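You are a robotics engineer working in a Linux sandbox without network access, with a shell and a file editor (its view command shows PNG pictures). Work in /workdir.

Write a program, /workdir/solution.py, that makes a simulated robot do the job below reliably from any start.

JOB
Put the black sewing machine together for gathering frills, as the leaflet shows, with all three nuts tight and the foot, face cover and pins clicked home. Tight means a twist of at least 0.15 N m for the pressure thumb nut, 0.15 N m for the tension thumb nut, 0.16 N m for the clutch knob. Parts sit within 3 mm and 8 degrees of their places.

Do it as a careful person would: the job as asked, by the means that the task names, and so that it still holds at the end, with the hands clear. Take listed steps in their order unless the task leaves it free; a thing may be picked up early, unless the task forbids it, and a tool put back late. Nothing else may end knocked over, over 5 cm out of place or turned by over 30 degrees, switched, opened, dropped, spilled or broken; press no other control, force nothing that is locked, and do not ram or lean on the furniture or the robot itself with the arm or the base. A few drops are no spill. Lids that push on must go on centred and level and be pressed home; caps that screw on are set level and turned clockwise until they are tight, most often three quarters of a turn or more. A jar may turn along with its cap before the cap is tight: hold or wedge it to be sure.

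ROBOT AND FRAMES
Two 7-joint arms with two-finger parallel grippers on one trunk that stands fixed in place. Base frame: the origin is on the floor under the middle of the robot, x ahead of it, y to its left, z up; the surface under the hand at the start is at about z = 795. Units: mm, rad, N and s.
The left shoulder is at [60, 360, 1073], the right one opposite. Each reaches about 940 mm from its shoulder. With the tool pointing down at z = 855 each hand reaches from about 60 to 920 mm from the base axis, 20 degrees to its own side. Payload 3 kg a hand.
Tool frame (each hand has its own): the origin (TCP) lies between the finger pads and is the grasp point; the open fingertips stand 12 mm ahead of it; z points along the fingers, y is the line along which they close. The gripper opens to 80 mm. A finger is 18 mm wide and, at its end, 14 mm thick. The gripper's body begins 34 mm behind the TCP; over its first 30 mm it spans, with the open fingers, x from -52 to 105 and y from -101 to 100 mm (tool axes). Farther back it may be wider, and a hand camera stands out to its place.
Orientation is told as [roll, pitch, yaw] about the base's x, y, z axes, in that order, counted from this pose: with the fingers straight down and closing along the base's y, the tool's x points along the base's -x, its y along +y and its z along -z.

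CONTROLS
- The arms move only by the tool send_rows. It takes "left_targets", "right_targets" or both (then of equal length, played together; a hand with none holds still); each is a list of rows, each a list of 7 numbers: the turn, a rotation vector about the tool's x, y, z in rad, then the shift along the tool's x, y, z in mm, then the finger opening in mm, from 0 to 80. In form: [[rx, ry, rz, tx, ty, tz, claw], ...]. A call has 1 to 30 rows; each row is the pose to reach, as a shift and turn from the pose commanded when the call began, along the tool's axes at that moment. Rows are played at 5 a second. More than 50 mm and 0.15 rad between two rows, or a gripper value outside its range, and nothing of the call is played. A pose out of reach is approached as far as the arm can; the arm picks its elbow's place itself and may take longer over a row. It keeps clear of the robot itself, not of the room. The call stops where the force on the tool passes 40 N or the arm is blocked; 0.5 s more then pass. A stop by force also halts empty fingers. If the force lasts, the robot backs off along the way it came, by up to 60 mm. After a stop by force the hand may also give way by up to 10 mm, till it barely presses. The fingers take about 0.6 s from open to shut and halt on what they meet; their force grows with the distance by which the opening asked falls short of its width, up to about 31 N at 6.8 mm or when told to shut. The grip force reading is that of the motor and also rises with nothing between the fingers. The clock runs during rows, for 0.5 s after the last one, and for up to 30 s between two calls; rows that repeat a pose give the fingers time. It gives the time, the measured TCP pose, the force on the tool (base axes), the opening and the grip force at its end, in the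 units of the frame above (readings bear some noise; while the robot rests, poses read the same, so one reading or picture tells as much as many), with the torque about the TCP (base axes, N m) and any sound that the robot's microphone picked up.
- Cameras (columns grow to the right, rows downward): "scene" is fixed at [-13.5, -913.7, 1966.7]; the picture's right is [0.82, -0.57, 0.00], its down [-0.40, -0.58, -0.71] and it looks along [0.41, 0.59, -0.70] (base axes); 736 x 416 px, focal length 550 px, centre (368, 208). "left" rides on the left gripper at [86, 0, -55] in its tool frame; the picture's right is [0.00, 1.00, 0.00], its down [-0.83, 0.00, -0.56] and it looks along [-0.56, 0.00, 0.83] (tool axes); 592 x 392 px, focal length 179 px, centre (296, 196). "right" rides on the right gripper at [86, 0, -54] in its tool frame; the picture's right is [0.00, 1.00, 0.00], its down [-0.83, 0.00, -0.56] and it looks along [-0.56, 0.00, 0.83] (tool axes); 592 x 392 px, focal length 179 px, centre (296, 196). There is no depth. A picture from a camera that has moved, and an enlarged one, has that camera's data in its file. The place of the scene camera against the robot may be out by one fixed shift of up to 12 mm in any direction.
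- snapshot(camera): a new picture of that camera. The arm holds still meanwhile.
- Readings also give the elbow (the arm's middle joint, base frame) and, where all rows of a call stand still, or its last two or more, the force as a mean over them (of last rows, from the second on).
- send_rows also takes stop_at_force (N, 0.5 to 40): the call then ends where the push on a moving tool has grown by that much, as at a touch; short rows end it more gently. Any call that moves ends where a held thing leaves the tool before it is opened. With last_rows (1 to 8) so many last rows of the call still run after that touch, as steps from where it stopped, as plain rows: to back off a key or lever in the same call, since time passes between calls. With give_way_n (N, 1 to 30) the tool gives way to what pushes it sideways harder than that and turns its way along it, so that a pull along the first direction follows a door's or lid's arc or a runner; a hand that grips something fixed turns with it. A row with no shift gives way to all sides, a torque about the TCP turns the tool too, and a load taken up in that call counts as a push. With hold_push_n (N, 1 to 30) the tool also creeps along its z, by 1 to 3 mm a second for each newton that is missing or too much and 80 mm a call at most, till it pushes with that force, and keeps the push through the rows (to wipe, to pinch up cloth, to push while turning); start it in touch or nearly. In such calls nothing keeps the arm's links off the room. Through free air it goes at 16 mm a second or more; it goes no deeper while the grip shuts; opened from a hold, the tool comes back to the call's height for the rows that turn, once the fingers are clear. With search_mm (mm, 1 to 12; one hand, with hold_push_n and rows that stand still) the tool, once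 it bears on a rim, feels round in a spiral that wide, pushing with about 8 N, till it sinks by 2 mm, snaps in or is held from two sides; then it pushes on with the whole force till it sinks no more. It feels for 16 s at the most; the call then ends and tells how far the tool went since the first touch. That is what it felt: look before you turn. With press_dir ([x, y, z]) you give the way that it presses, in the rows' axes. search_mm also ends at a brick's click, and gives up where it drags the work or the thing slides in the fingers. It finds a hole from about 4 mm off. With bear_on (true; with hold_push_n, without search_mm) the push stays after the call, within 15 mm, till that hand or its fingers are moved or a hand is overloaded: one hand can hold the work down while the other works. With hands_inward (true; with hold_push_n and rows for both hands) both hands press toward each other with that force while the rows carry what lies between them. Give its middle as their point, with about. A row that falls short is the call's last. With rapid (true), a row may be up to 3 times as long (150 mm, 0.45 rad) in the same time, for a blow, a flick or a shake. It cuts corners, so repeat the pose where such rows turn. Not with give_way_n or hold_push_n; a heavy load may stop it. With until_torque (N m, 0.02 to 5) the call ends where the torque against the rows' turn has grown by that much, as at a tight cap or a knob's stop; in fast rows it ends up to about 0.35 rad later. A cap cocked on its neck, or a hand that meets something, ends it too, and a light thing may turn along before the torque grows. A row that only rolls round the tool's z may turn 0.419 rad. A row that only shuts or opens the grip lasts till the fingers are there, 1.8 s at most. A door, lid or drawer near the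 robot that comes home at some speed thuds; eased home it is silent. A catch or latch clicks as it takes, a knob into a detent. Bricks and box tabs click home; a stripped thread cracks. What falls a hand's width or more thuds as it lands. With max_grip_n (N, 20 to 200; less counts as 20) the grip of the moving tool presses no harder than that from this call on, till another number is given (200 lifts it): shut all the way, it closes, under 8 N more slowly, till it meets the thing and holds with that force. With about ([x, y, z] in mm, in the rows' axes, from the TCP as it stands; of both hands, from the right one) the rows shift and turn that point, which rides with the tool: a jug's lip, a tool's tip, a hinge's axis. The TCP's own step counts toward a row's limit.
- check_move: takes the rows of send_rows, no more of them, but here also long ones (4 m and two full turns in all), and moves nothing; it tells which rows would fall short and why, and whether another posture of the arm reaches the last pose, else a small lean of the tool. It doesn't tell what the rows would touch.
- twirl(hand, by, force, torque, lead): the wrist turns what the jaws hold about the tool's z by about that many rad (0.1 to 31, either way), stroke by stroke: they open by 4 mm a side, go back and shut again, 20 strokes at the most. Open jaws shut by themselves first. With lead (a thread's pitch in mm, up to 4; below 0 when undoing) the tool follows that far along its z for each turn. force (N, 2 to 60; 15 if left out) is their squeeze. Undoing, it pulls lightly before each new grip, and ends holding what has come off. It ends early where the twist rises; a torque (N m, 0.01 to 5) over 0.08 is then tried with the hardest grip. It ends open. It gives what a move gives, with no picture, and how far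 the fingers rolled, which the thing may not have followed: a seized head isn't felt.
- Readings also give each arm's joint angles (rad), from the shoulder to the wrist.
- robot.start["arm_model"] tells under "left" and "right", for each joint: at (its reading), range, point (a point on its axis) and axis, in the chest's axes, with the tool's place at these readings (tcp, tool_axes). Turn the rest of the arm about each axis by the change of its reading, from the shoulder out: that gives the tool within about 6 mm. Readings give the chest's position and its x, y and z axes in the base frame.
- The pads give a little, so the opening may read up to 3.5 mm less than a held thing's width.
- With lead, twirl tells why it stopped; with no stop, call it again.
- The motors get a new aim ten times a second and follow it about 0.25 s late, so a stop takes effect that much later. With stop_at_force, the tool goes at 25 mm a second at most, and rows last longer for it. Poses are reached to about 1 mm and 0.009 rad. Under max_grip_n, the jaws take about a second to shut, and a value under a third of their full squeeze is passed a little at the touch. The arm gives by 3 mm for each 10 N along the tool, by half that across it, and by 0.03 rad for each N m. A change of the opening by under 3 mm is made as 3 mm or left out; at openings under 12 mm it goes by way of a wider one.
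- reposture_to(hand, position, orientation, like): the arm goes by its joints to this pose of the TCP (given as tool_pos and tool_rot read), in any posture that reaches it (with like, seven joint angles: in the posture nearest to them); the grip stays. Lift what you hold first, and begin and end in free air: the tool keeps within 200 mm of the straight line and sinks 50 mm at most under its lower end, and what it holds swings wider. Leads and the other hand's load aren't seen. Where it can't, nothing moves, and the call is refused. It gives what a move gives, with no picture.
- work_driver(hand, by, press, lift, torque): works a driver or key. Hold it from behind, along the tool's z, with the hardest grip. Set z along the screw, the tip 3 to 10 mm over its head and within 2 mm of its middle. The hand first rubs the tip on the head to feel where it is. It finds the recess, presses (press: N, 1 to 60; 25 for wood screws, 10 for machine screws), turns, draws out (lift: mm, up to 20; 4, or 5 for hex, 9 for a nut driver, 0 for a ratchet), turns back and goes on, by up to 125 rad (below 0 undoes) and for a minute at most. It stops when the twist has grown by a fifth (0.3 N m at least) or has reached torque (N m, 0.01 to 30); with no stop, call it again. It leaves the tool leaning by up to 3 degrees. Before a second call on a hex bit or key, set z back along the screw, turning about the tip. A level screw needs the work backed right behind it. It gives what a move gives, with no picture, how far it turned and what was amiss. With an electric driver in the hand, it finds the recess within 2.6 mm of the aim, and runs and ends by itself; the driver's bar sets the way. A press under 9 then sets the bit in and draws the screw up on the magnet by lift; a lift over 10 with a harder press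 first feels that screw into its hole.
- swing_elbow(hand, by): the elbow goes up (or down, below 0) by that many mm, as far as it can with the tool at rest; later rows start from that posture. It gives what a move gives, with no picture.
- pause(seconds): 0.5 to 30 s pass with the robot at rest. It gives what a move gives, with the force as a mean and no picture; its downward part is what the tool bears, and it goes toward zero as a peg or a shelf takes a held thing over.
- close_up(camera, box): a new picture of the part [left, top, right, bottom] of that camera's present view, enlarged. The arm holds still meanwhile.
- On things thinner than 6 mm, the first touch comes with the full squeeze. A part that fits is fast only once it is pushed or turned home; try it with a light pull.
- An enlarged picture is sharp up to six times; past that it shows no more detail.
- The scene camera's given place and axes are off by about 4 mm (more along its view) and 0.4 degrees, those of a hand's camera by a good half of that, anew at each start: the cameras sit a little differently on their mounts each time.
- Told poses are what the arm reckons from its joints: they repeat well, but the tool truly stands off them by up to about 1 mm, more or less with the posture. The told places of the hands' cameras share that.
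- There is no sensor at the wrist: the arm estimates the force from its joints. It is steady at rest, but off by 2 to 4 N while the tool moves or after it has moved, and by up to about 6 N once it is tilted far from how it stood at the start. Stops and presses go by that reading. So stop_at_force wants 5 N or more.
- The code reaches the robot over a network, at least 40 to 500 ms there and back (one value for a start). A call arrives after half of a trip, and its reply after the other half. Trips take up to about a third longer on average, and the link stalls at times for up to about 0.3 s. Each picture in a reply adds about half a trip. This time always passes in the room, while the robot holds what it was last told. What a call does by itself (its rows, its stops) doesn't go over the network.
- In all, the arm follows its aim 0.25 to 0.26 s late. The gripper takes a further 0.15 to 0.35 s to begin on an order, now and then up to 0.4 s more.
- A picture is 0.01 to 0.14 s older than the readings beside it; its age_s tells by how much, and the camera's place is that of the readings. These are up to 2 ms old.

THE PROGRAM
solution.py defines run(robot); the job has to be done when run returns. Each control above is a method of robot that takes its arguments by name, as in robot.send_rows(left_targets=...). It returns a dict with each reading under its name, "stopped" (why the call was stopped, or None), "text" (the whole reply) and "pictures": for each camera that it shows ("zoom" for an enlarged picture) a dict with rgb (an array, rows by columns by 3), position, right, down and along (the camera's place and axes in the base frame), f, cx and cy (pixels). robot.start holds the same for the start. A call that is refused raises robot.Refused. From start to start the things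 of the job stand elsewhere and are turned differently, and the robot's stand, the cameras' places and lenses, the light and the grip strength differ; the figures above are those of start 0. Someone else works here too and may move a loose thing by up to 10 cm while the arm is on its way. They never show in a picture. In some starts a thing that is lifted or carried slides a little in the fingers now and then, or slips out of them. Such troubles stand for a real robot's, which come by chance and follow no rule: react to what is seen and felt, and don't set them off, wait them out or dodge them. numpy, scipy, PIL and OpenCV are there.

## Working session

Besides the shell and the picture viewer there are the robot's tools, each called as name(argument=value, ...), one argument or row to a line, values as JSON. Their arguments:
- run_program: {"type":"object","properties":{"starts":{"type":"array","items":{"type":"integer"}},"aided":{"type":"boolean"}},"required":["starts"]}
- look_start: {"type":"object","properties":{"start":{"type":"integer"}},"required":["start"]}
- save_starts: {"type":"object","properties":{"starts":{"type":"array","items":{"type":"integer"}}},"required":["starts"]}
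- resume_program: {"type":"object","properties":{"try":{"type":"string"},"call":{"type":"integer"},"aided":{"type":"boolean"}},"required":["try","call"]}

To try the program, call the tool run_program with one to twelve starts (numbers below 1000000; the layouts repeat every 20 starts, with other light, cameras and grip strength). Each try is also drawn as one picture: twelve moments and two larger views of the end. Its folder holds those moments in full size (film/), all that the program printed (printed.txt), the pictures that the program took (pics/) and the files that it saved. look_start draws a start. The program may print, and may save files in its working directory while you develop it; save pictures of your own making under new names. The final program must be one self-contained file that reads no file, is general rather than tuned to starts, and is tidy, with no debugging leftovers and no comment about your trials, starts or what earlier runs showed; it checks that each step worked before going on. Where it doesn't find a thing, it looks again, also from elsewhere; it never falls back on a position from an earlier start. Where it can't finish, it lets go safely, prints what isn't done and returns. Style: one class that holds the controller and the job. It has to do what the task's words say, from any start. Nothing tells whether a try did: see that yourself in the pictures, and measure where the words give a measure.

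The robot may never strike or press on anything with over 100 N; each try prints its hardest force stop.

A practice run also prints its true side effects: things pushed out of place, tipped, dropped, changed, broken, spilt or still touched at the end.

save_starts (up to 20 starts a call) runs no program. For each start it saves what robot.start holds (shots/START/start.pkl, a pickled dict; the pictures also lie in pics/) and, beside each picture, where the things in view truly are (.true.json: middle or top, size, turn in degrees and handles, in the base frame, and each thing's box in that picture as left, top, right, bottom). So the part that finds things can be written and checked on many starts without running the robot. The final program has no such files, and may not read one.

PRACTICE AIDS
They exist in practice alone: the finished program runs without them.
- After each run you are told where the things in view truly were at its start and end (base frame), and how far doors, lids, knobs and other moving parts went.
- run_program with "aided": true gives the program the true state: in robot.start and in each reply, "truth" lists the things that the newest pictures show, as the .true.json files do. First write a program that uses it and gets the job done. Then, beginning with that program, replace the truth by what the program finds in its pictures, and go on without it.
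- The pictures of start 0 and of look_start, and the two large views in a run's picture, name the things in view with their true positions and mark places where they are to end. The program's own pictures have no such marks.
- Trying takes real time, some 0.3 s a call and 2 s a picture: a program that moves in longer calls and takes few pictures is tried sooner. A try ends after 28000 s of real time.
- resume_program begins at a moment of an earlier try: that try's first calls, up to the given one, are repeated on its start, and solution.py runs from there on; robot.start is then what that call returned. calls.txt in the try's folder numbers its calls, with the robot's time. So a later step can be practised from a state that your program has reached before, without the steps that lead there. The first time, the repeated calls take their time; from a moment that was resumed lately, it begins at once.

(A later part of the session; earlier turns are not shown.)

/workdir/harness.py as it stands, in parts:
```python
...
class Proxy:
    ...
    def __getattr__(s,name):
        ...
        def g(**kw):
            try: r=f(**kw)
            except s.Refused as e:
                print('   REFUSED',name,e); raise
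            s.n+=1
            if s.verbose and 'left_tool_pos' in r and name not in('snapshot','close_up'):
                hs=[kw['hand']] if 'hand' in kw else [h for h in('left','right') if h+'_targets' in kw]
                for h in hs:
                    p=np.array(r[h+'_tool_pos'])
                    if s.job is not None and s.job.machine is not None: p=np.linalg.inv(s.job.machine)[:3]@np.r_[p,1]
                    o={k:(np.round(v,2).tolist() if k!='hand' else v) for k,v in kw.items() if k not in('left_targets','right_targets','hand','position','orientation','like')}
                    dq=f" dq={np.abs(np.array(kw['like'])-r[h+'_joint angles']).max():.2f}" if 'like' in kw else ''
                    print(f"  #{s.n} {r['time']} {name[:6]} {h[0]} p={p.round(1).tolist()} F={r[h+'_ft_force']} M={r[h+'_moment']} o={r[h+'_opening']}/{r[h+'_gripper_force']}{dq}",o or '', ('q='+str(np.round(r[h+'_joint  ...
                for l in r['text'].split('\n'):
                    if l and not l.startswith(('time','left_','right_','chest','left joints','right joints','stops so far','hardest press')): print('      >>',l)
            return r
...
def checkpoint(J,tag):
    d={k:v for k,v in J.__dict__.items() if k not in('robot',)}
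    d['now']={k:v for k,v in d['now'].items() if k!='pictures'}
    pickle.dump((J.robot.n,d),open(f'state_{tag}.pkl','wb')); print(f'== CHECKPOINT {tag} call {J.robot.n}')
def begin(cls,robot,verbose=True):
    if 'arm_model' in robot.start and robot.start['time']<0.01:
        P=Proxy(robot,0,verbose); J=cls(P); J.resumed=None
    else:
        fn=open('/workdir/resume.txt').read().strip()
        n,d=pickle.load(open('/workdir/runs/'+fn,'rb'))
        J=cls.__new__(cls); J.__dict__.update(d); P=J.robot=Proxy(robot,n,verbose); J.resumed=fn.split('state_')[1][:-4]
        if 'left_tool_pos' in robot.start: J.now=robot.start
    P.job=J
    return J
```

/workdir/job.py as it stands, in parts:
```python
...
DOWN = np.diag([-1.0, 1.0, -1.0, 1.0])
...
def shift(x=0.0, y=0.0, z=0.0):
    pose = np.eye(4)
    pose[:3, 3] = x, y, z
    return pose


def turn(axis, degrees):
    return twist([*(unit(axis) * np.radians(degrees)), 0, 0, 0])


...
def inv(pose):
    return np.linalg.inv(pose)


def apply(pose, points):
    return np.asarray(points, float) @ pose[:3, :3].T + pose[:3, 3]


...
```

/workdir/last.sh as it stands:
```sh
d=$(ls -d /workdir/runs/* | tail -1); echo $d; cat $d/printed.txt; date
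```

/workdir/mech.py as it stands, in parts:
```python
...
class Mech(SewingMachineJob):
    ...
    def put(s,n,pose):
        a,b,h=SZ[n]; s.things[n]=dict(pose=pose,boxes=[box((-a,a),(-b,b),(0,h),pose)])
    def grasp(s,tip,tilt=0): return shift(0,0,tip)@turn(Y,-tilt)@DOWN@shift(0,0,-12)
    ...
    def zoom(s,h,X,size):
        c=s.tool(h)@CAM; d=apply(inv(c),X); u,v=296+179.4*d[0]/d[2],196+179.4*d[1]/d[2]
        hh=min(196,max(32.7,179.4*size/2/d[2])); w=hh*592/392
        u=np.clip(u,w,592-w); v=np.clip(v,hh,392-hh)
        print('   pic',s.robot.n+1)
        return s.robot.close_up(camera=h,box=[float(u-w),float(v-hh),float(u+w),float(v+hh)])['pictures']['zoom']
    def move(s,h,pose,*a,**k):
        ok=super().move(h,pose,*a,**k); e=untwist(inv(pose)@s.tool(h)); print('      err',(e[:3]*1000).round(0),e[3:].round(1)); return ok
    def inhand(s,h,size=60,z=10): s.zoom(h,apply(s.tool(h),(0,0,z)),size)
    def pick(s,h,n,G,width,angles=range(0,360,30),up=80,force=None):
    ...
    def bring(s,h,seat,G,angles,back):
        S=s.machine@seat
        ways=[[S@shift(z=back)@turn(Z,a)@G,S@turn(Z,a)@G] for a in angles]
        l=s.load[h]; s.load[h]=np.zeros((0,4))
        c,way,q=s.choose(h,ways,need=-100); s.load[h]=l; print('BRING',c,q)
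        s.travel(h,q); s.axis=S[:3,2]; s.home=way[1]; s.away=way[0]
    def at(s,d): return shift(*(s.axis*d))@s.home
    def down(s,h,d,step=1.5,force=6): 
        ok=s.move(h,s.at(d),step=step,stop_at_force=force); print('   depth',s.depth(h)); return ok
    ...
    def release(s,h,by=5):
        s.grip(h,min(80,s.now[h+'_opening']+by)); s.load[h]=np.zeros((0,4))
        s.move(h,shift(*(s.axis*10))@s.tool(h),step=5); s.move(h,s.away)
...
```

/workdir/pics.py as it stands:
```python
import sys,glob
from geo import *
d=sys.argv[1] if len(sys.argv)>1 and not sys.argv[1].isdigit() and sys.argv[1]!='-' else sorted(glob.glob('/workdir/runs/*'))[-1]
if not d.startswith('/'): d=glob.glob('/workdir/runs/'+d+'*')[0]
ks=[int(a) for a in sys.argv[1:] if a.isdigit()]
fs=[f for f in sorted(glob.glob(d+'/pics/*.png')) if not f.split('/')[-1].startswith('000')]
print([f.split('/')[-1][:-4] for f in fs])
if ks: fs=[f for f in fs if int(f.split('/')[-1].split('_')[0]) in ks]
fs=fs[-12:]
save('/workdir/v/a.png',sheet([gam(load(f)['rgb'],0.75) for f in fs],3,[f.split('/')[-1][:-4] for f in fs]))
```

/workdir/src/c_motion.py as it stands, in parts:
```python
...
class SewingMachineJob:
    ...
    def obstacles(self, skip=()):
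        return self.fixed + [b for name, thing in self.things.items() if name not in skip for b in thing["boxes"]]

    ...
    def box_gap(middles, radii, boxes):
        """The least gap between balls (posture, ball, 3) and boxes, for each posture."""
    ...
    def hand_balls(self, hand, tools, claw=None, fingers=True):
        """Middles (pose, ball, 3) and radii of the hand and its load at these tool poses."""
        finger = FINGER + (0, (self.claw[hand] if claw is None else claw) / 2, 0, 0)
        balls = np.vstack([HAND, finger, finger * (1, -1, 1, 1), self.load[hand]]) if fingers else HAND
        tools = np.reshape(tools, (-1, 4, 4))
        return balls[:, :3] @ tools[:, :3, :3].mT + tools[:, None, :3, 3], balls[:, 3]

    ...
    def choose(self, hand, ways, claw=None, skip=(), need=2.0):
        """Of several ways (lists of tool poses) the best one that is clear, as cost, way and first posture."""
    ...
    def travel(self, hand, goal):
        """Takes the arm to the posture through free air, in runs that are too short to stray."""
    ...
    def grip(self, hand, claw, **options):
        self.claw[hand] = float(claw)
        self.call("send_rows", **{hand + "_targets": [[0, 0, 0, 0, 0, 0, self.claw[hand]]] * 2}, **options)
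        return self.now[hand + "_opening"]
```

```bash
cd /workdir && sh last.sh; python pics.py
```

```text
/workdir/runs/010_start0
  #1 2.5 repost r p=[-232.0, -430.5, 512.9] F=[0.8, 0.7, 0.2] M=[0.11, 0.15, 0.04] o=80.2/0.1 dq=0.00  
PICK case 4.499760807683251 [ 0.09 -0.13 -0.2   2.93  0.19  0.67 -2.88]
  #2 4.3 send_r l p=[-92.2, 413.8, 431.3] F=[0.2, 0.3, -0.1] M=[-0.08, 0.05, 0.0] o=44.1/0.1  
  #3 8.8 repost l p=[-215.0, 300.0, 38.2] F=[-0.3, -0.1, 0.5] M=[0.03, 0.11, -0.06] o=44.1/0.0 dq=0.05  
  #4 10.2 send_r l p=[-215.0, 299.6, -29.9] F=[-0.3, 0.0, 0.8] M=[-0.1, -0.06, -0.1] o=44.1/0.1  
      err [-2. -2. -2.] [ 0.   0.2 -0.1]
  #5 11.8 send_r l p=[-215.5, 299.9, -42.5] F=[0.1, -0.2, 1.3] M=[0.05, 0.04, 0.04] o=44.1/0.0 {'stop_at_force': 8} 
      err [ 2. -2.  7.] [-0.1 -0.4  0.6]
  #6 13.3 send_r l p=[-215.4, 299.8, -42.2] F=[0.1, -0.4, 1.7] M=[0.05, 0.05, 0.02] o=29.6/30.9  
  #7 14.7 send_r l p=[-215.0, 299.3, -32.3] F=[0.1, 0.4, 0.3] M=[-0.03, 0.13, -0.08] o=29.6/30.6  
      err [ 1.  7. -5.] [0.  0.5 0.3]
  #8 16.1 send_r l p=[-215.3, 300.2, 38.2] F=[0.9, 0.0, -1.5] M=[-0.02, 0.24, -0.13] o=29.6/31.7  
      err [ 1. -2. -4.] [-0.1 -0.5 -0.2]
   pic 9
BRING 6.416658032289526 [-0.31  0.27  0.53  2.24  0.21  0.87 -2.28]
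  #10 18.9 repost l p=[3.1, 140.6, 96.2] F=[0.7, -0.3, -1.2] M=[-0.05, 0.26, -0.18] o=29.6/30.8 dq=0.01  
  #11 20.3 send_r l p=[3.1, 141.3, 26.7] F=[-1.0, 0.3, 0.1] M=[-0.15, 0.0, 0.06] o=29.6/30.6  
      err [ 0.  0. -2.] [ 0.2 -0.2 -0.5]
  #12 21.3 send_r l p=[3.1, 141.3, 25.7] F=[-0.6, 0.4, -0.2] M=[-0.21, 0.06, 0.12] o=29.6/30.8  
      err [ 1. -2. -1.] [ 0.6 -0.2  0.4]
   pic 13
  #14 26.5 send_r l p=[3.0, 140.2, -1.5] F=[1.3, 0.5, 0.3] M=[-0.03, 0.14, 0.07] o=29.6/30.8 {'stop_at_force': 6} 
      >> stopped in row 20 (left hand): the force on the tool changed by as much as was asked; the commanded pose now lies on the row's line, as far along as the tool got
      err [-3.  0.  6.] [-2.2  0.5 -4.8]
   depth 2.22
  #15 28.1 send_r l p=[2.1, 141.2, -1.4] F=[-2.3, 3.8, 1.7] M=[-0.06, 0.12, -0.03] o=33.1/0.0  
  #16 29.4 send_r l p=[2.6, 140.7, 8.9] F=[0.5, 1.3, 0.2] M=[-0.12, 0.1, -0.13] o=35.0/0.2  
      err [-3.  2. -2.] [-0.   0.8 -0.3]
  #17 30.8 send_r l p=[2.5, 140.4, 96.2] F=[0.6, 0.5, -1.0] M=[-0.15, 0.12, -0.18] o=35.0/0.0  
      err [ 0.  5. -5.] [-0.6  0.   0.3]
   pic 18
== CHECKPOINT case call 18
PICK bobbin 2.877305295538089 [-0.    1.04  0.17  1.04  0.1   1.18 -2.04]
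  #19 32.4 send_r l p=[2.6, 140.3, 96.0] F=[0.7, 0.7, -0.8] M=[-0.17, 0.14, -0.17] o=35.0/0.0  
  #20 35.3 repost l p=[30.1, 337.5, 500.0] F=[-0.1, 0.1, 0.3] M=[-0.1, 0.0, -0.06] o=35.0/0.1 dq=0.03  
  #21 39.0 repost l p=[268.5, 176.7, 39.9] F=[0.3, 0.4, -0.1] M=[-0.03, 0.16, 0.07] o=35.0/0.1 dq=0.02  
  #22 40.5 send_r l p=[266.6, 176.0, -29.0] F=[0.7, -0.8, 0.4] M=[0.29, 0.22, -0.15] o=35.0/0.1  
      err [ 6. -0.  5.] [-0.9 -0.9  0.5]
  #23 41.9 send_r l p=[268.6, 177.0, -40.7] F=[-0.5, -0.4, 0.3] M=[0.08, 0.16, -0.09] o=35.0/0.0 {'stop_at_force': 8} 
      err [ 4. -0. -3.] [ 0.8  0.3 -0.2]
  #24 43.5 send_r l p=[268.5, 176.8, -41.0] F=[-0.7, -0.6, 0.5] M=[0.03, 0.19, -0.11] o=18.2/31.1  
  #25 44.8 send_r l p=[267.8, 176.6, -30.0] F=[0.1, -0.3, -0.6] M=[0.09, 0.13, -0.23] o=18.2/31.5  
      err [-2. -0. -1.] [-0.  -0.2 -0.7]
  #26 46.4 send_r l p=[268.1, 176.3, 38.8] F=[-0.5, -1.0, -0.5] M=[0.23, -0.09, -0.03] o=18.2/30.9  
      err [ 4.  2. -3.] [0.1 0.2 0.5]
   pic 27
BRING 6.023046419088857 [ 0.02  0.15  0.24  2.39  0.39  0.62 -1.82]
  #28 48.5 repost l p=[286.1, 205.4, 198.3] F=[1.2, 0.1, -1.6] M=[-0.13, 0.03, -0.13] o=18.2/30.9 dq=0.03  
  #29 50.8 repost l p=[252.8, 258.4, 433.0] F=[-0.2, -1.2, 0.4] M=[-0.01, 0.07, -0.12] o=18.2/31.1 dq=0.06  
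  #30 52.5 repost l p=[217.5, 229.1, 306.0] F=[0.2, -0.4, -0.5] M=[-0.06, 0.22, -0.14] o=18.2/31.2 dq=0.03  
  #31 54.4 repost l p=[76.1, 156.9, 148.2] F=[1.2, 0.3, 0.4] M=[0.16, 0.1, -0.17] o=17.9/30.7 dq=0.01  
  #32 55.7 repost l p=[0.1, 140.9, 99.0] F=[-0.1, 0.5, 0.1] M=[-0.14, 0.1, -0.15] o=17.9/30.9 dq=0.01  
  #33 57.1 send_r l p=[0.9, 141.6, 29.7] F=[-0.3, 1.2, 0.9] M=[-0.18, 0.03, -0.17] o=17.9/31.0  
      err [-1.  4. -0.] [ 0.5  0.2 -0.3]
  #34 58.1 send_r l p=[0.6, 141.0, 30.0] F=[0.3, 1.0, 0.3] M=[-0.13, 0.08, -0.18] o=17.9/30.7  
      err [ 2. -3. -0.] [-0.1  0.1 -0.4]
  #35 63.3 send_r l p=[1.1, 140.9, 2.9] F=[1.6, 0.3, 0.4] M=[0.01, 0.27, -0.03] o=17.9/30.6 {'stop_at_force': 6} 
      >> stopped in row 22 (left hand): the force on the tool changed by as much as was asked; the commanded pose now lies on the row's line, as far along as the tool got
      err [0. 4. 2.] [-1.7  0.6 -6.1]
   depth 3.31
  #36 64.6 send_r l p=[1.1, 140.9, 2.9] F=[1.1, 0.7, 0.1] M=[-0.05, 0.26, -0.03] o=23.2/0.0  
  #37 65.8 send_r l p=[1.0, 141.0, 12.6] F=[1.6, -0.6, -0.6] M=[0.04, 0.32, -0.06] o=23.2/0.0  
      err [-1.  0. -2.] [ 0.1 -0.2  0.3]
  #38 67.2 send_r l p=[0.8, 141.2, 99.8] F=[0.9, 0.1, -0.8] M=[-0.18, 0.09, -0.13] o=23.2/0.0  
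      err [-2. -2. -0.] [ 0.1  0.2 -0.2]
   pic 39
== CHECKPOINT bobbin call 39
PICK plate 2.619188132216298 [-0.33  0.03  0.    2.74  0.34  0.59 -2.65]
  #40 69.3 send_r l p=[0.9, 141.1, 99.6] F=[0.9, 0.2, -0.5] M=[-0.16, 0.07, -0.12] o=20.1/0.0  
  #41 71.5 repost l p=[-141.6, 388.3, 38.0] F=[0.5, 0.1, 0.4] M=[0.04, 0.09, 0.01] o=20.1/0.1 dq=0.01  
  #42 72.9 send_r l p=[-141.4, 388.7, -28.9] F=[0.3, -0.1, -0.1] M=[-0.05, 0.08, 0.02] o=20.1/0.1  
      err [ 2. -2.  1.] [ 0.  -0.2 -0.3]
  #43 74.5 send_r l p=[-140.8, 388.4, -41.0] F=[0.3, -0.3, 0.0] M=[0.08, -0.02, 0.11] o=20.1/0.1 {'stop_at_force': 8} 
      err [ 0. -2.  1.] [ 0.1  0.4 -0.2]
  #44 76.1 send_r l p=[-141.0, 388.4, -41.0] F=[0.3, -0.1, -0.1] M=[0.06, -0.04, 0.12] o=7.2/30.7  
  #45 77.2 send_r l p=[-141.3, 388.5, -31.6] F=[0.8, -0.1, -1.9] M=[0.12, 0.03, 0.05] o=7.2/30.7  
      err [ 2. -2. -1.] [ 0.1 -0.1  0.4]
  #46 78.6 send_r l p=[-141.6, 388.3, 38.7] F=[0.3, 0.1, -0.8] M=[0.05, 0.2, -0.13] o=7.2/31.5  
      err [-0.  2. -1.] [-0.3 -0.2  0.2]
   pic 47
BRING 3.6754598686061284 [-0.03  0.1   0.29  2.42  0.41  0.6  -1.65]
  #48 81.5 repost l p=[-0.0, 140.6, 115.5] F=[-0.3, 0.5, 0.0] M=[-0.04, 0.01, -0.23] o=7.2/30.8 dq=0.04  
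  #49 82.9 send_r l p=[0.1, 141.0, 28.2] F=[0.7, -0.3, -0.7] M=[-0.07, 0.12, 0.08] o=7.2/30.9  
      err [-1.  2. -4.] [-0.1  0.1 -0.1]
  #50 83.9 send_r l p=[-0.0, 141.2, 28.4] F=[0.6, -0.1, -1.1] M=[-0.1, 0.13, 0.08] o=7.2/30.7  
      err [ 1.  2. -4.] [ 0.  -0.  -0.3]
   pic 51
  #52 87.3 send_r l p=[0.5, 141.2, 17.6] F=[0.5, -0.3, -1.2] M=[-0.06, 0.1, 0.0] o=7.2/31.1 {'stop_at_force': 6} 
      >> stopped in row 11 (left hand): the force on the tool changed by as much as was asked; the commanded pose now lies on the row's line, as far along as the tool got
      err [ 1. -3.  5.] [-1.1  0.5 -4.4]
   depth 1.51
  #53 88.8 send_r l p=[0.5, 141.2, 17.7] F=[0.6, -0.4, -0.6] M=[-0.05, 0.11, 0.0] o=12.2/0.0  
  #54 90.0 send_r l p=[-0.0, 141.4, 28.0] F=[0.3, 0.1, -0.2] M=[-0.17, -0.05, -0.14] o=12.2/0.0  
      err [0. 0. 0.] [ 0.1 -0.5 -0.3]
  #55 91.4 send_r l p=[-0.0, 141.8, 115.8] F=[1.0, 0.5, -0.8] M=[-0.11, 0.07, -0.21] o=12.2/0.1  
      err [-4. -1. -5.] [ 0.7 -0.   0.1]
   pic 56
== CHECKPOINT plate call 56
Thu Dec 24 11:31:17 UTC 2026
['011_zoom', '016_zoom', '022_zoom', '034_zoom', '049_zoom', '059_zoom', '064_zoom', '070_zoom']
```

View /workdir/v/a.png

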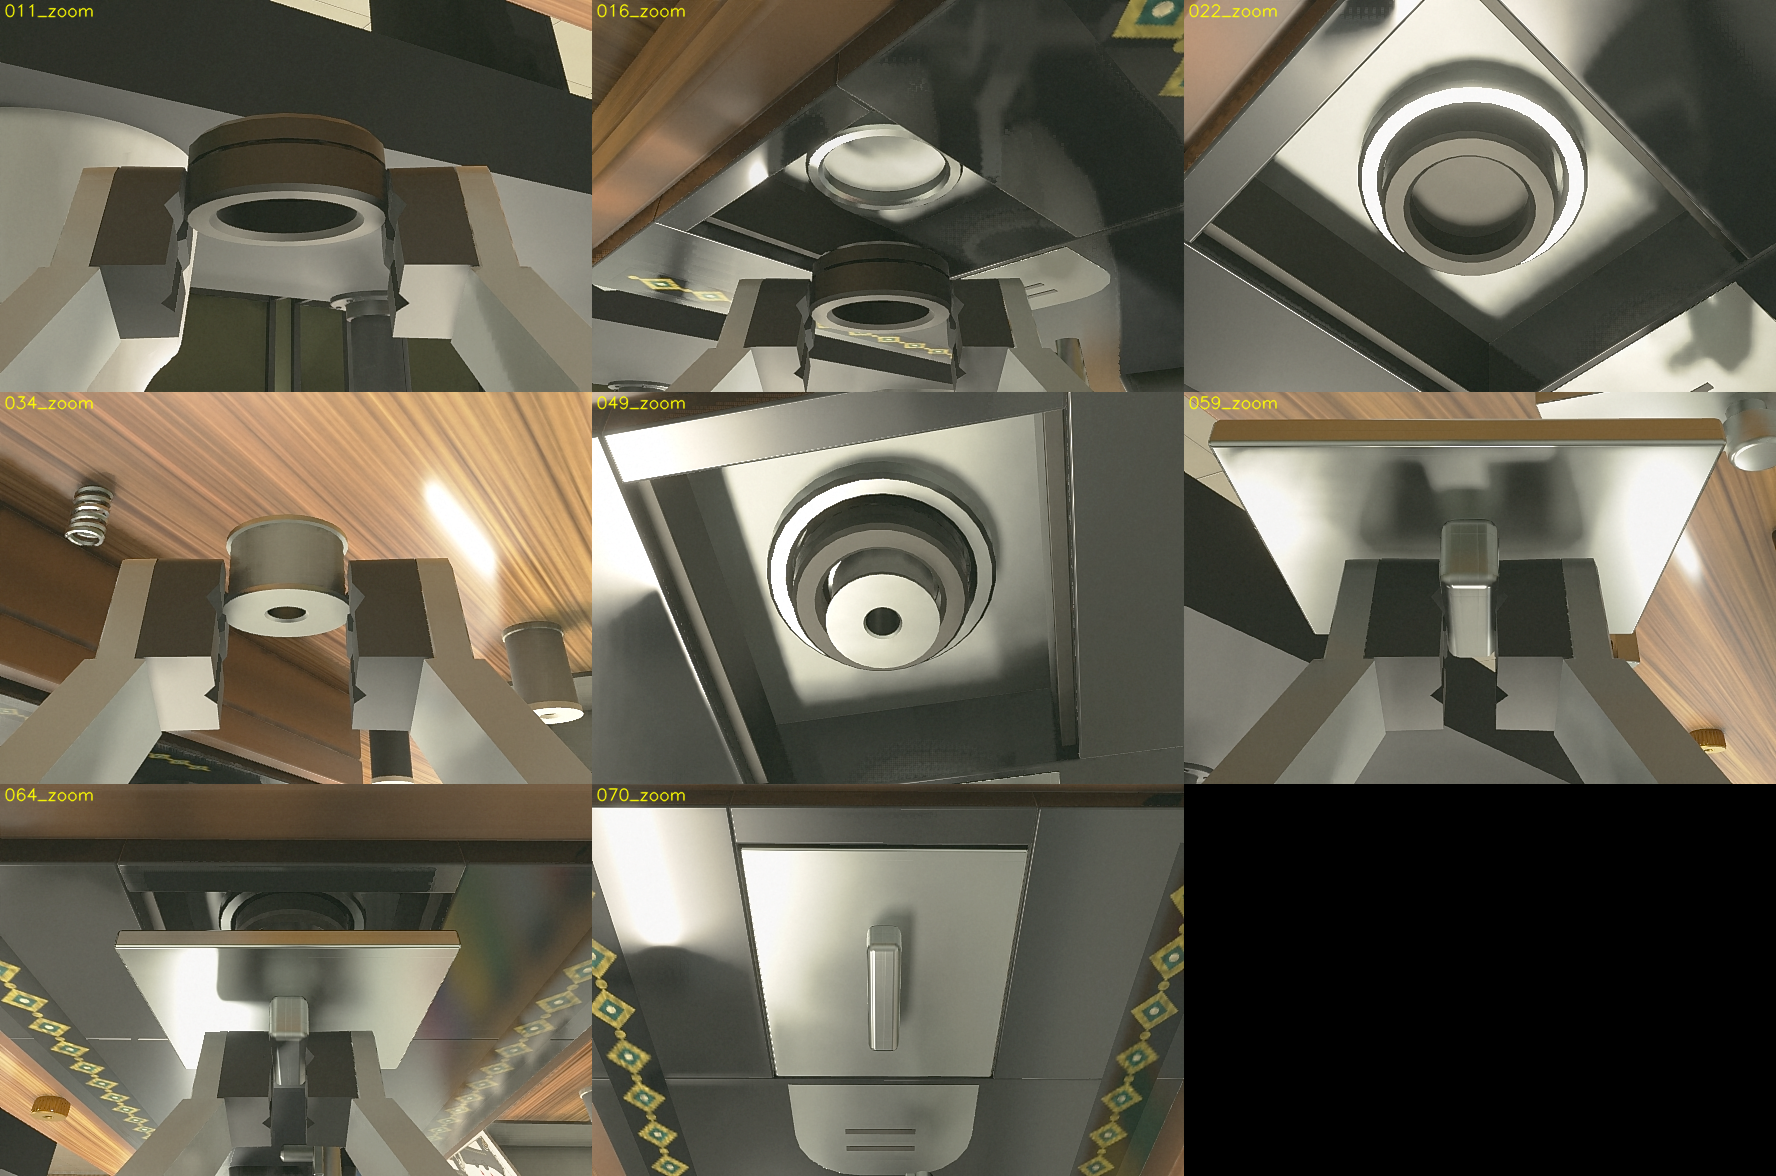

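```bash
cd /workdir && echo 010_start0/state_plate.pkl > resume.txt && python - <<'E'
s=open('/workdir/mech.py').read()
s=s.replace('''print('      err',(e[:3]*1000).round(0),e[3:].round(1)); return ok''','''return ok''')
s=s.replace('''        return s.robot.close_up(camera=h,box=[float(u-w),float(v-hh),float(u+w),float(v+hh)])['pictures']['zoom']''','''        r=s.robot.close_up(camera=h,box=[float(u-w),float(v-hh),float(u+w),float(v+hh)])
        tr=r.get('truth',[]); tr=tr['things'] if isinstance(tr,dict) else tr
        for t in tr:
            p=apply(inv(s.machine),t['centre'])
            if abs(p[0])<100 and abs(p[1])<260 and p[2]>-30: print('      TRUTH',t['name'],p.round(1),t['size'],t['yaw'],t['tilt'],np.array(t['foot_top_z'])-800.3)
        return r['pictures']['zoom']''')
open('/workdir/mech.py','w').write(s)
s=open('/workdir/harness.py').read()
s=s.replace("if 'arm_model' in robot.start and robot.start['time']<0.01:","if robot.start.get('time',1)<0.01:")
s=s.replace("print('      >>',l)","print('      >>',l.replace('the commanded pose now lies on the row\\'s line, as far along as the tool got','').replace('the force on the tool changed by as much as was asked','force'))")
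open('/workdir/harness.py','w').write(s)
E
cat > solution.py <<'E'
import sys; sys.path.insert(0,'/workdir')
from mech import *
def run(robot):
    J=begin(Mech,robot,1); h='left'; M=J.machine
    J.put('foot',shift(358.3,219.3,740)@turn(Z,-38))
    G=J.grasp(16,10); J.pick(h,'foot',G,14,angles=(0,)); J.bring(h,shift(-58,165,0),G,[0],60)
    J.move(h,J.at(8)); J.down(h,-3); J.release(h,12)
    P=M@shift(-58,165,0)
    G=shift(-9,0,22)@turn(Y,-60)@DOWN
    c,way,q=J.choose(h,[[shift(-40,0,25)@P@G,P@G,M@shift(-58,77.3,0)@G,M@shift(-8,77.3,0)@G]],need=-100); print(c,q,J.box_gap(*J.hand_balls(h,way,fingers=False),J.obstacles()))
    J.travel(h,q); J.zoom(h,apply(P,(0,0,16)),60); checkpoint(J,'foot0')
    J.move(h,way[1],step=10,stop_at_force=8); J.grip(h,0); J.inhand(h)
    J.move(h,shift(z=3)@way[1]); J.move(h,shift(z=3)@way[2]); J.move(h,M@shift(-16,77.3,0.5)@G); J.zoom(h,apply(M,(-5,77,20)),60)
    J.home=M@shift(2,77.3,0.5)@G; J.axis=-X; J.down(h,6,step=1); J.zoom(h,apply(M,(-5,77,20)),60)
    J.grip(h,20); J.move(h,J.at(25),step=8); J.zoom(h,apply(M,(-5,77,20)),60); J.grip(h,0); checkpoint(J,'foot1')
    J.down(h,6,step=1.5,force=25); J.move(h,J.at(40)); J.grip(h,40); J.zoom(h,apply(M,(-5,77,20)),60)
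    J.move(h,shift(-40,0,25)@J.at(60))
    checkpoint(J,'foot')
    G=J.grasp(8); J.pick(h,'face',G,18,angles=(0,180)); J.bring(h,shift(0,93,133)@LEFT,G,[0,180],70)
    J.move(h,J.at(12)); J.zoom(h,apply(M,(0,95,160)),100); checkpoint(J,'face0'); J.down(h,-3,step=1); J.down(h,-8,step=1,force=25); J.release(h); J.zoom(h,apply(M,(0,95,133)),160)
    checkpoint(J,'face')
E
```

```text
(no output)
```

resume_program(
  try="010_start0",
  call=56,
  aided=true,
)

```text
start 0: the program ran to its end; ended at 208 s after 68 calls; force stops 2, the hardest at 40 N; side effects: none; picture: runs/011_start0/film.png
truly, at the start (base frame, mm): bobbin case middle [321.0, 368.0, 745.0], turned 137.0 degrees; wound bobbin middle [806.0, 244.0, 746.0], turned -155.0 degrees; bobbin cover plate middle [397.0, 456.0, 747.0], turned 64.0 degrees; tension disc middle [572.0, 473.0, 758.0], turned -58.0 degrees; tension disc middle [601.0, 426.0, 758.0], turned -58.0 degrees; short spring middle [575.0, -246.0, 746.0], turned 179.0 degrees; spoked hand wheel middle [459.0, -256.0, 754.0], turned -177.0 degrees; clutch washer middle [630.0, 379.0, 758.0], turned -58.0 degrees; spool felt middle [623.0, 504.0, 758.0], turned -58.0 degrees; cotton reel middle [633.0, -201.0, 761.0], turned -52.0 degrees; spool felt middle [652.0, 458.0, 758.0], turned -58.0 degrees; cotton reel middle [783.0, -57.0, 761.0], turned 154.0 degrees; gathering foot middle [351.0, 225.0, 756.0], turned -128.0 degrees; face cover middle [443.0, 362.0, 751.0], turned -9.0 degrees; pressure thumb nut middle [564.0, -192.0, 748.0], turned 31.0 degrees; tension thumb nut middle [340.0, -86.0, 746.0], turned -176.0 degrees
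truly, at the end (base frame, mm): bobbin case middle [540.0, 208.0, 783.0], turned 153.0 degrees; bobbin cover plate middle [540.0, 209.0, 803.0], turned 90.0 degrees; tension disc middle [572.0, 473.0, 758.0], turned -58.0 degrees; tension disc middle [601.0, 426.0, 758.0], turned -58.0 degrees; short spring middle [575.0, -246.0, 746.0], turned 179.0 degrees; spoked hand wheel middle [459.0, -256.0, 754.0], turned -177.0 degrees; clutch washer middle [630.0, 381.0, 758.0], turned -55.0 degrees; spool felt middle [623.0, 505.0, 758.0], turned -58.0 degrees; cotton reel middle [633.0, -201.0, 761.0], turned -52.0 degrees; spool felt middle [652.0, 458.0, 758.0], turned -58.0 degrees; cotton reel middle [783.0, -57.0, 761.0], turned 154.0 degrees; gathering foot middle [587.0, 335.0, 748.0], turned 96.0 degrees; face cover middle [540.0, 175.0, 933.0], turned -180.0 degrees; pressure thumb nut middle [564.0, -192.0, 748.0], turned 31.0 degrees; tension thumb nut middle [340.0, -86.0, 746.0], turned -176.0 degrees; clutch knob middle [422.0, -389.0, 749.0], turned -22.0 degrees
 #109 187.1 repost l p=[-95.1, 270.3, 288.5] F=[0.6, -0.4, -0.4] M=[0.09, 0.14, -0.07] o=17.1/31.2 dq=0.01  
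  #110 188.3 repost l p=[-89.6, 247.1, 252.1] F=[-0.9, 0.1, -0.6] M=[0.16, -0.05, -0.13] o=17.1/30.7 dq=0.05  
  #111 189.6 repost l p=[-81.8, 224.9, 223.0] F=[0.6, 0.5, -1.0] M=[0.15, -0.01, -0.07] o=17.1/31.0 dq=0.03  
  #112 190.9 repost l p=[-68.0, 203.0, 196.6] F=[0.9, -0.5, -0.4] M=[0.05, -0.05, -0.23] o=17.1/31.1 dq=0.07  
  #113 192.1 repost l p=[-50.5, 189.2, 176.2] F=[0.4, 0.0, -0.2] M=[0.05, 0.07, -0.22] o=17.1/31.2 dq=0.09  
  #114 193.3 repost l p=[-26.2, 181.7, 155.2] F=[-0.6, -0.1, 0.5] M=[-0.04, -0.1, -0.02] o=17.1/30.3 dq=0.01  
solution.py:19: UserWarning: Gimbal lock detected. Setting third angle to zero since it is not possible to uniquely determine all angles.
  G=J.grasp(8); J.pick(h,'face',G,18,angles=(0,180)); J.bring(h,shift(0,93,133)@LEFT,G,[0,180],70)
  #115 194.5 repost l p=[0.1, 182.9, 133.4] F=[0.1, -0.7, -1.6] M=[-0.28, -0.18, -0.1] o=17.1/30.9 dq=0.01  
  #116 195.7 send_r l p=[-0.4, 125.5, 132.1] F=[0.4, 0.6, -1.0] M=[-0.13, -0.08, -0.18] o=17.1/31.4  
   pic 117
      TRUTH bobbin case [  0.4 137.7 -17.3] [31.0, 31.0, 11.0] 153.0 0 [-22.3 -11.3]
      TRUTH wound bobbin [  0.4 137.7 -12.3] [19.0, 20.0, 12.0] -110.0 0 [-18.3  -7.3]
      TRUTH bobbin cover plate [  0.4 138.7   2.7] [67.0, 63.0, 14.0] 90.0 0 [-4.3  9.7]
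      TRUTH face cover [ -0.6 117.7 131.7] [122.0, 44.0, 23.0] 108.0 88 [ 69.7 192.7]
== CHECKPOINT face0 call 117
  #118 199.9 send_r l p=[0.1, 113.2, 133.0] F=[0.8, 1.2, 0.3] M=[-0.18, -0.16, -0.26] o=17.1/31.1 {'stop_at_force': 6} 
      >> stopped in row 15 (left hand): force; 
   depth 0.2
  #119 202.5 send_r l p=[0.4, 112.9, 133.2] F=[-0.7, 16.1, 1.6] M=[-0.13, -0.18, -0.33] o=17.1/31.1 {'stop_at_force': 25} 
   depth -0.1
  #120 204.3 send_r l p=[0.2, 113.1, 133.0] F=[0.8, 0.3, 0.5] M=[-0.15, -0.16, -0.26] o=22.0/0.1  
  #121 205.5 send_r l p=[0.1, 114.8, 133.4] F=[0.6, 0.3, 0.5] M=[-0.22, -0.24, -0.26] o=22.0/0.1  
  #122 207.0 send_r l p=[-0.5, 183.9, 133.1] F=[0.9, -0.2, 1.0] M=[-0.14, -0.03, -0.43] o=22.0/0.1  
   pic 123
      TRUTH bobbin case [  0.4 137.7 -17.3] [31.0, 31.0, 11.0] 153.0 0 [-22.3 -11.3]
      TRUTH wound bobbin [  0.4 137.7 -12.3] [19.0, 20.0, 12.0] -110.0 0 [-18.3  -7.3]
      TRUTH bobbin cover plate [  0.4 138.7   2.7] [67.0, 63.0, 14.0] 90.0 0 [-4.3  9.7]
      TRUTH face cover [  0.4 104.7 132.7] [122.0, 44.0, 23.0] -180.0 90 [ 70.7 193.7]
== CHECKPOINT face call 123
```

```bash
cd /workdir && sh last.sh; python pics.py
```

```text
/workdir/runs/011_start0
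PICK foot 3.417523218344854 [-1.52  0.63  1.55  2.9  -1.46  0.52  0.72]
  #57 93.2 send_r l p=[-0.1, 141.4, 116.0] F=[0.9, 0.4, -0.2] M=[-0.08, 0.06, -0.22] o=28.1/0.1  
  #58 95.6 repost l p=[-135.8, 186.2, 329.2] F=[1.2, -0.3, 1.0] M=[0.28, 0.28, -0.24] o=28.1/0.0 dq=0.07  
  #59 98.4 repost l p=[-157.0, 290.3, 24.2] F=[-0.3, 0.3, 0.1] M=[-0.04, 0.15, 0.07] o=28.1/0.0 dq=0.04  
   REFUSED reposture_to it found no way there; nothing moved
  #60 100.5 send_r l p=[-182.6, 150.1, 47.4] F=[0.8, -0.7, 0.4] M=[-0.05, 0.19, -0.05] o=28.1/0.0  
  #61 101.6 send_r l p=[-183.0, 150.3, 30.3] F=[0.4, -0.2, 0.7] M=[-0.07, 0.14, 0.12] o=28.1/0.1  
      >> left hand out of reach, approached as far as the arm can: row 1 (row 1: joint 4 at its end (1 is at the shoulder); short by 6.0 mm and 0.0 rad)
  #62 105.6 send_r l p=[-182.3, 151.1, -33.1] F=[1.0, -0.5, -0.4] M=[-0.04, 0.14, 0.08] o=28.1/0.0 {'stop_at_force': 8} 
  #63 107.2 send_r l p=[-182.4, 151.2, -32.9] F=[1.0, -0.5, -0.1] M=[-0.05, 0.14, 0.08] o=13.3/30.9  
  #64 108.5 send_r l p=[-183.0, 150.8, -22.2] F=[1.2, -0.4, -0.6] M=[-0.05, -0.05, -0.05] o=13.3/30.9  
  #65 110.6 send_r l p=[-183.8, 149.7, 47.3] F=[0.6, -0.7, 0.3] M=[0.05, 0.07, -0.09] o=13.3/30.6  
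   pic 66
      TRUTH bobbin case [  0.4 137.7 -17.3] [31.0, 31.0, 11.0] 153.0 0 [-22.3 -11.3]
      TRUTH wound bobbin [  0.4 137.7 -12.3] [19.0, 20.0, 12.0] -110.0 0 [-18.3  -7.3]
      TRUTH bobbin cover plate [  0.4 138.7   2.7] [67.0, 63.0, 14.0] 90.0 0 [-4.3  9.7]
BRING 6.623246266510531 [-0.06 -0.01  0.34  2.71 -0.16  0.28  0.43]
  #67 113.6 repost l p=[-184.2, 150.0, 329.2] F=[-0.6, -0.9, -0.7] M=[0.16, -0.06, -0.05] o=13.3/31.1 dq=0.03  
  #68 116.3 repost l p=[-60.0, 165.1, 87.4] F=[-0.3, -0.2, -0.7] M=[-0.01, -0.04, -0.01] o=13.3/31.0 dq=0.03  
  #69 117.4 send_r l p=[-59.0, 164.1, 85.8] F=[0.5, -1.1, 0.0] M=[0.08, 0.08, -0.04] o=13.3/30.8  
      >> stopped in row 2 (left hand): the force on the tool passed its limit at 40 N (the readings are from after the stop); the commanded pose is now the measured one
  #70 118.8 send_r l p=[-58.6, 163.6, 84.0] F=[0.0, -0.5, -1.0] M=[0.1, 0.05, -0.01] o=13.3/30.3 {'stop_at_force': 6} 
      >> stopped in row 3 (left hand): the force on the tool passed its limit at 40 N (the readings are from after the stop); the commanded pose is now the measured one
   depth 56.18
  #71 120.8 send_r l p=[-58.8, 163.5, 84.1] F=[0.6, -0.9, -1.2] M=[0.13, 0.1, -0.04] o=25.5/0.1  
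  #72 122.2 send_r l p=[-59.5, 163.1, 93.8] F=[0.3, -1.4, -1.3] M=[0.02, 0.07, -0.2] o=25.5/0.1  
  #73 123.3 send_r l p=[-59.6, 165.4, 88.1] F=[1.3, -1.4, -0.7] M=[0.18, 0.19, -0.04] o=25.5/0.0  
6.451593023315141 [ 0.28  0.06  0.17  2.87 -2.62  0.86 -3.27] [40.36 15.36 15.36 -4.84]
  #74 125.6 repost l p=[-59.4, 164.7, 329.3] F=[1.0, 1.3, -0.3] M=[-0.07, 0.25, -0.08] o=25.5/0.1 dq=0.01  
  #75 129.0 repost l p=[-4.0, 161.3, 443.5] F=[0.6, -1.3, -1.2] M=[-0.26, 0.1, -0.05] o=25.5/0.1 dq=0.04  
  #76 132.1 repost l p=[-107.3, 164.9, 328.6] F=[1.5, -1.5, -0.5] M=[-0.1, 0.13, -0.09] o=25.5/0.1 dq=0.15  
  #77 134.6 repost l p=[-107.1, 164.8, 46.7] F=[0.5, -0.9, -0.5] M=[0.0, -0.09, -0.17] o=25.5/0.1 dq=0.07  
   pic 78
      TRUTH bobbin case [  0.4 137.7 -17.3] [31.0, 31.0, 11.0] 153.0 0 [-22.3 -11.3]
      TRUTH wound bobbin [  0.4 137.7 -12.3] [19.0, 20.0, 12.0] -110.0 0 [-18.3  -7.3]
      TRUTH bobbin cover plate [  0.4 138.7   2.7] [67.0, 63.0, 14.0] 90.0 0 [-4.3  9.7]
== CHECKPOINT foot0 call 78
  #79 137.6 send_r l p=[-66.4, 165.2, 21.7] F=[0.8, 0.6, 0.2] M=[-0.28, -0.05, -0.06] o=25.5/0.0 {'stop_at_force': 8} 
  #80 139.2 send_r l p=[-66.8, 165.1, 21.8] F=[0.7, 0.7, 0.1] M=[-0.28, -0.07, -0.07] o=0.0/22.2  
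   pic 81
      TRUTH bobbin case [  0.4 137.7 -17.3] [31.0, 31.0, 11.0] 153.0 0 [-22.3 -11.3]
      TRUTH wound bobbin [  0.4 137.7 -12.3] [19.0, 20.0, 12.0] -110.0 0 [-18.3  -7.3]
      TRUTH bobbin cover plate [  0.4 138.7   2.7] [67.0, 63.0, 14.0] 90.0 0 [-4.3  9.7]
  #82 140.8 send_r l p=[-66.6, 165.2, 24.7] F=[1.3, 0.6, -0.1] M=[-0.24, 0.0, -0.12] o=0.0/21.8  
  #83 142.9 send_r l p=[-67.0, 78.4, 26.1] F=[1.6, -0.5, -1.3] M=[-0.16, -0.09, -0.1] o=0.0/22.3  
  #84 144.1 send_r l p=[-24.6, 77.2, 22.0] F=[-0.1, -1.0, -0.1] M=[-0.33, -0.18, -0.14] o=0.0/22.0  
   pic 85
      TRUTH bobbin case [  0.4 137.7 -17.3] [31.0, 31.0, 11.0] 153.0 0 [-22.3 -11.3]
      TRUTH wound bobbin [  0.4 137.7 -12.3] [19.0, 20.0, 12.0] -110.0 0 [-18.3  -7.3]
      TRUTH bobbin cover plate [  0.4 138.7   2.7] [67.0, 63.0, 14.0] 90.0 0 [-4.3  9.7]
  #86 147.5 send_r l p=[-17.6, 77.0, 21.8] F=[-0.3, -1.0, -1.8] M=[-0.3, -0.15, -0.18] o=0.0/22.0 {'stop_at_force': 6} 
      >> stopped in row 11 (left hand): force; 
   depth 10.65
   pic 87
      TRUTH bobbin case [  0.4 137.7 -17.3] [31.0, 31.0, 11.0] 153.0 0 [-22.3 -11.3]
      TRUTH wound bobbin [  0.4 137.7 -12.3] [19.0, 20.0, 12.0] -110.0 0 [-18.3  -7.3]
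      TRUTH bobbin cover plate [  0.4 138.7   2.7] [67.0, 63.0, 14.0] 90.0 0 [-4.3  9.7]
  #88 149.7 send_r l p=[-17.8, 76.9, 22.8] F=[0.2, -1.0, -0.9] M=[-0.31, -0.14, -0.19] o=20.1/0.0  
  #89 150.8 send_r l p=[-31.8, 77.7, 22.0] F=[0.6, -0.4, -0.8] M=[-0.23, -0.1, -0.06] o=20.1/0.0  
   pic 90
      TRUTH bobbin case [  0.4 137.7 -17.3] [31.0, 31.0, 11.0] 153.0 0 [-22.3 -11.3]
      TRUTH wound bobbin [  0.4 137.7 -12.3] [19.0, 20.0, 12.0] -110.0 0 [-18.3  -7.3]
      TRUTH bobbin cover plate [  0.4 138.7   2.7] [67.0, 63.0, 14.0] 90.0 0 [-4.3  9.7]
  #91 153.0 send_r l p=[-31.8, 77.7, 22.0] F=[0.5, -0.5, -0.6] M=[-0.19, -0.11, -0.03] o=0.0/24.1  
== CHECKPOINT foot1 call 91
  #92 156.4 send_r l p=[-16.5, 77.1, 21.1] F=[-6.9, 0.0, -2.8] M=[-0.23, -0.06, 0.05] o=0.0/24.4 {'stop_at_force': 25} 
   depth 9.55
  #93 157.7 send_r l p=[-43.8, 77.3, 24.2] F=[2.2, -0.2, 0.0] M=[-0.12, -0.16, -0.03] o=0.0/23.9  
  #94 159.3 send_r l p=[-43.8, 77.4, 24.2] F=[1.7, -0.1, 0.3] M=[-0.13, -0.11, 0.0] o=39.9/0.1  
   pic 95
      TRUTH bobbin case [  0.4 137.7 -17.3] [31.0, 31.0, 11.0] 153.0 0 [-22.3 -11.3]
      TRUTH wound bobbin [  0.4 137.7 -12.3] [19.0, 20.0, 12.0] -110.0 0 [-18.3  -7.3]
      TRUTH bobbin cover plate [  0.4 138.7   2.7] [67.0, 63.0, 14.0] 90.0 0 [-4.3  9.7]
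  #96 161.1 send_r l p=[-106.6, 77.1, 46.8] F=[0.5, -1.5, -0.8] M=[-0.22, -0.29, -0.02] o=39.9/0.2  
== CHECKPOINT foot call 96
PICK face 3.285495894130341 [-0.01  0.04  0.    2.78 -0.    0.32 -0.16]
  #97 163.2 send_r l p=[-107.1, 76.3, 46.6] F=[0.3, -1.3, -0.8] M=[-0.25, -0.25, -0.04] o=31.9/0.0  
  #98 166.1 repost l p=[-342.0, -237.5, 125.3] F=[1.0, -0.5, -1.4] M=[-0.38, -0.16, -0.26] o=31.9/0.0 dq=0.03  
  #99 169.0 repost l p=[-95.3, 135.0, 300.4] F=[0.5, -1.4, -1.4] M=[-0.06, 0.14, 0.12] o=31.9/0.2 dq=0.02  
  #100 170.9 repost l p=[-140.5, 212.2, 329.6] F=[-0.8, 0.7, 0.1] M=[-0.15, -0.15, -0.12] o=31.9/0.1 dq=0.02  
  #101 175.2 repost l p=[-95.6, 291.8, 39.1] F=[-0.3, 0.7, 1.0] M=[-0.16, -0.05, -0.09] o=31.9/0.1 dq=0.05  
  #102 176.5 send_r l p=[-97.9, 291.6, -27.6] F=[0.6, 0.0, 0.6] M=[-0.05, 0.03, -0.01] o=31.9/0.0  
  #103 178.1 send_r l p=[-96.0, 291.6, -40.6] F=[0.3, 0.1, 0.4] M=[0.06, -0.04, -0.1] o=31.9/0.0 {'stop_at_force': 8} 
  #104 179.7 send_r l p=[-95.9, 291.7, -40.4] F=[0.0, 0.0, 0.6] M=[0.06, 0.01, -0.11] o=17.1/31.3  
  #105 181.1 send_r l p=[-96.3, 292.0, -30.7] F=[-0.5, 0.8, -1.4] M=[0.07, -0.15, -0.19] o=17.1/31.1  
  #106 182.4 send_r l p=[-97.8, 291.9, 39.8] F=[-0.7, -1.4, -2.0] M=[0.09, -0.03, 0.02] o=17.1/31.2  
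   pic 107
      TRUTH bobbin case [  0.4 137.7 -17.3] [31.0, 31.0, 11.0] 153.0 0 [-22.3 -11.3]
      TRUTH wound bobbin [  0.4 137.7 -12.3] [19.0, 20.0, 12.0] -110.0 0 [-18.3  -7.3]
      TRUTH bobbin cover plate [  0.4 138.7   2.7] [67.0, 63.0, 14.0] 90.0 0 [-4.3  9.7]
BRING 3.584335561151189 [-0.3   0.45  0.08  2.24  1.35  1.64  0.45]
  #108 185.1 repost l p=[-97.6, 291.7, 329.5] F=[0.5, -0.2, -0.9] M=[0.08, 0.03, -0.23] o=17.1/30.7 dq=0.01  
  #109 187.1 repost l p=[-95.1, 270.3, 288.5] F=[0.6, -0.4, -0.4] M=[0.09, 0.14, -0.07] o=17.1/31.2 dq=0.01  
  #110 188.3 repost l p=[-89.6, 247.1, 252.1] F=[-0.9, 0.1, -0.6] M=[0.16, -0.05, -0.13] o=17.1/30.7 dq=0.05  
  #111 189.6 repost l p=[-81.8, 224.9, 223.0] F=[0.6, 0.5, -1.0] M=[0.15, -0.01, -0.07] o=17.1/31.0 dq=0.03  
  #112 190.9 repost l p=[-68.0, 203.0, 196.6] F=[0.9, -0.5, -0.4] M=[0.05, -0.05, -0.23] o=17.1/31.1 dq=0.07  
  #113 192.1 repost l p=[-50.5, 189.2, 176.2] F=[0.4, 0.0, -0.2] M=[0.05, 0.07, -0.22] o=17.1/31.2 dq=0.09  
  #114 193.3 repost l p=[-26.2, 181.7, 155.2] F=[-0.6, -0.1, 0.5] M=[-0.04, -0.1, -0.02] o=17.1/30.3 dq=0.01  
solution.py:19: UserWarning: Gimbal lock detected. Setting third angle to zero since it is not possible to uniquely determine all angles.
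  G=J.grasp(8); J.pick(h,'face',G,18,angles=(0,180)); J.bring(h,shift(0,93,133)@LEFT,G,[0,180],70)
  #115 194.5 repost l p=[0.1, 182.9, 133.4] F=[0.1, -0.7, -1.6] M=[-0.28, -0.18, -0.1] o=17.1/30.9 dq=0.01  
  #116 195.7 send_r l p=[-0.4, 125.5, 132.1] F=[0.4, 0.6, -1.0] M=[-0.13, -0.08, -0.18] o=17.1/31.4  
   pic 117
      TRUTH bobbin case [  0.4 137.7 -17.3] [31.0, 31.0, 11.0] 153.0 0 [-22.3 -11.3]
      TRUTH wound bobbin [  0.4 137.7 -12.3] [19.0, 20.0, 12.0] -110.0 0 [-18.3  -7.3]
      TRUTH bobbin cover plate [  0.4 138.7   2.7] [67.0, 63.0, 14.0] 90.0 0 [-4.3  9.7]
      TRUTH face cover [ -0.6 117.7 131.7] [122.0, 44.0, 23.0] 108.0 88 [ 69.7 192.7]
== CHECKPOINT face0 call 117
  #118 199.9 send_r l p=[0.1, 113.2, 133.0] F=[0.8, 1.2, 0.3] M=[-0.18, -0.16, -0.26] o=17.1/31.1 {'stop_at_force': 6} 
      >> stopped in row 15 (left hand): force; 
   depth 0.2
  #119 202.5 send_r l p=[0.4, 112.9, 133.2] F=[-0.7, 16.1, 1.6] M=[-0.13, -0.18, -0.33] o=17.1/31.1 {'stop_at_force': 25} 
   depth -0.1
  #120 204.3 send_r l p=[0.2, 113.1, 133.0] F=[0.8, 0.3, 0.5] M=[-0.15, -0.16, -0.26] o=22.0/0.1  
  #121 205.5 send_r l p=[0.1, 114.8, 133.4] F=[0.6, 0.3, 0.5] M=[-0.22, -0.24, -0.26] o=22.0/0.1  
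  #122 207.0 send_r l p=[-0.5, 183.9, 133.1] F=[0.9, -0.2, 1.0] M=[-0.14, -0.03, -0.43] o=22.0/0.1  
   pic 123
      TRUTH bobbin case [  0.4 137.7 -17.3] [31.0, 31.0, 11.0] 153.0 0 [-22.3 -11.3]
      TRUTH wound bobbin [  0.4 137.7 -12.3] [19.0, 20.0, 12.0] -110.0 0 [-18.3  -7.3]
      TRUTH bobbin cover plate [  0.4 138.7   2.7] [67.0, 63.0, 14.0] 90.0 0 [-4.3  9.7]
      TRUTH face cover [  0.4 104.7 132.7] [122.0, 44.0, 23.0] -180.0 90 [ 70.7 193.7]
== CHECKPOINT face call 123
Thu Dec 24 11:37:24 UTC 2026
['071_zoom', '085_zoom', '100_zoom', '104_zoom', '108_zoom', '111_zoom', '114_zoom', '120_zoom', '134_zoom', '146_zoom', '153_zoom']
```

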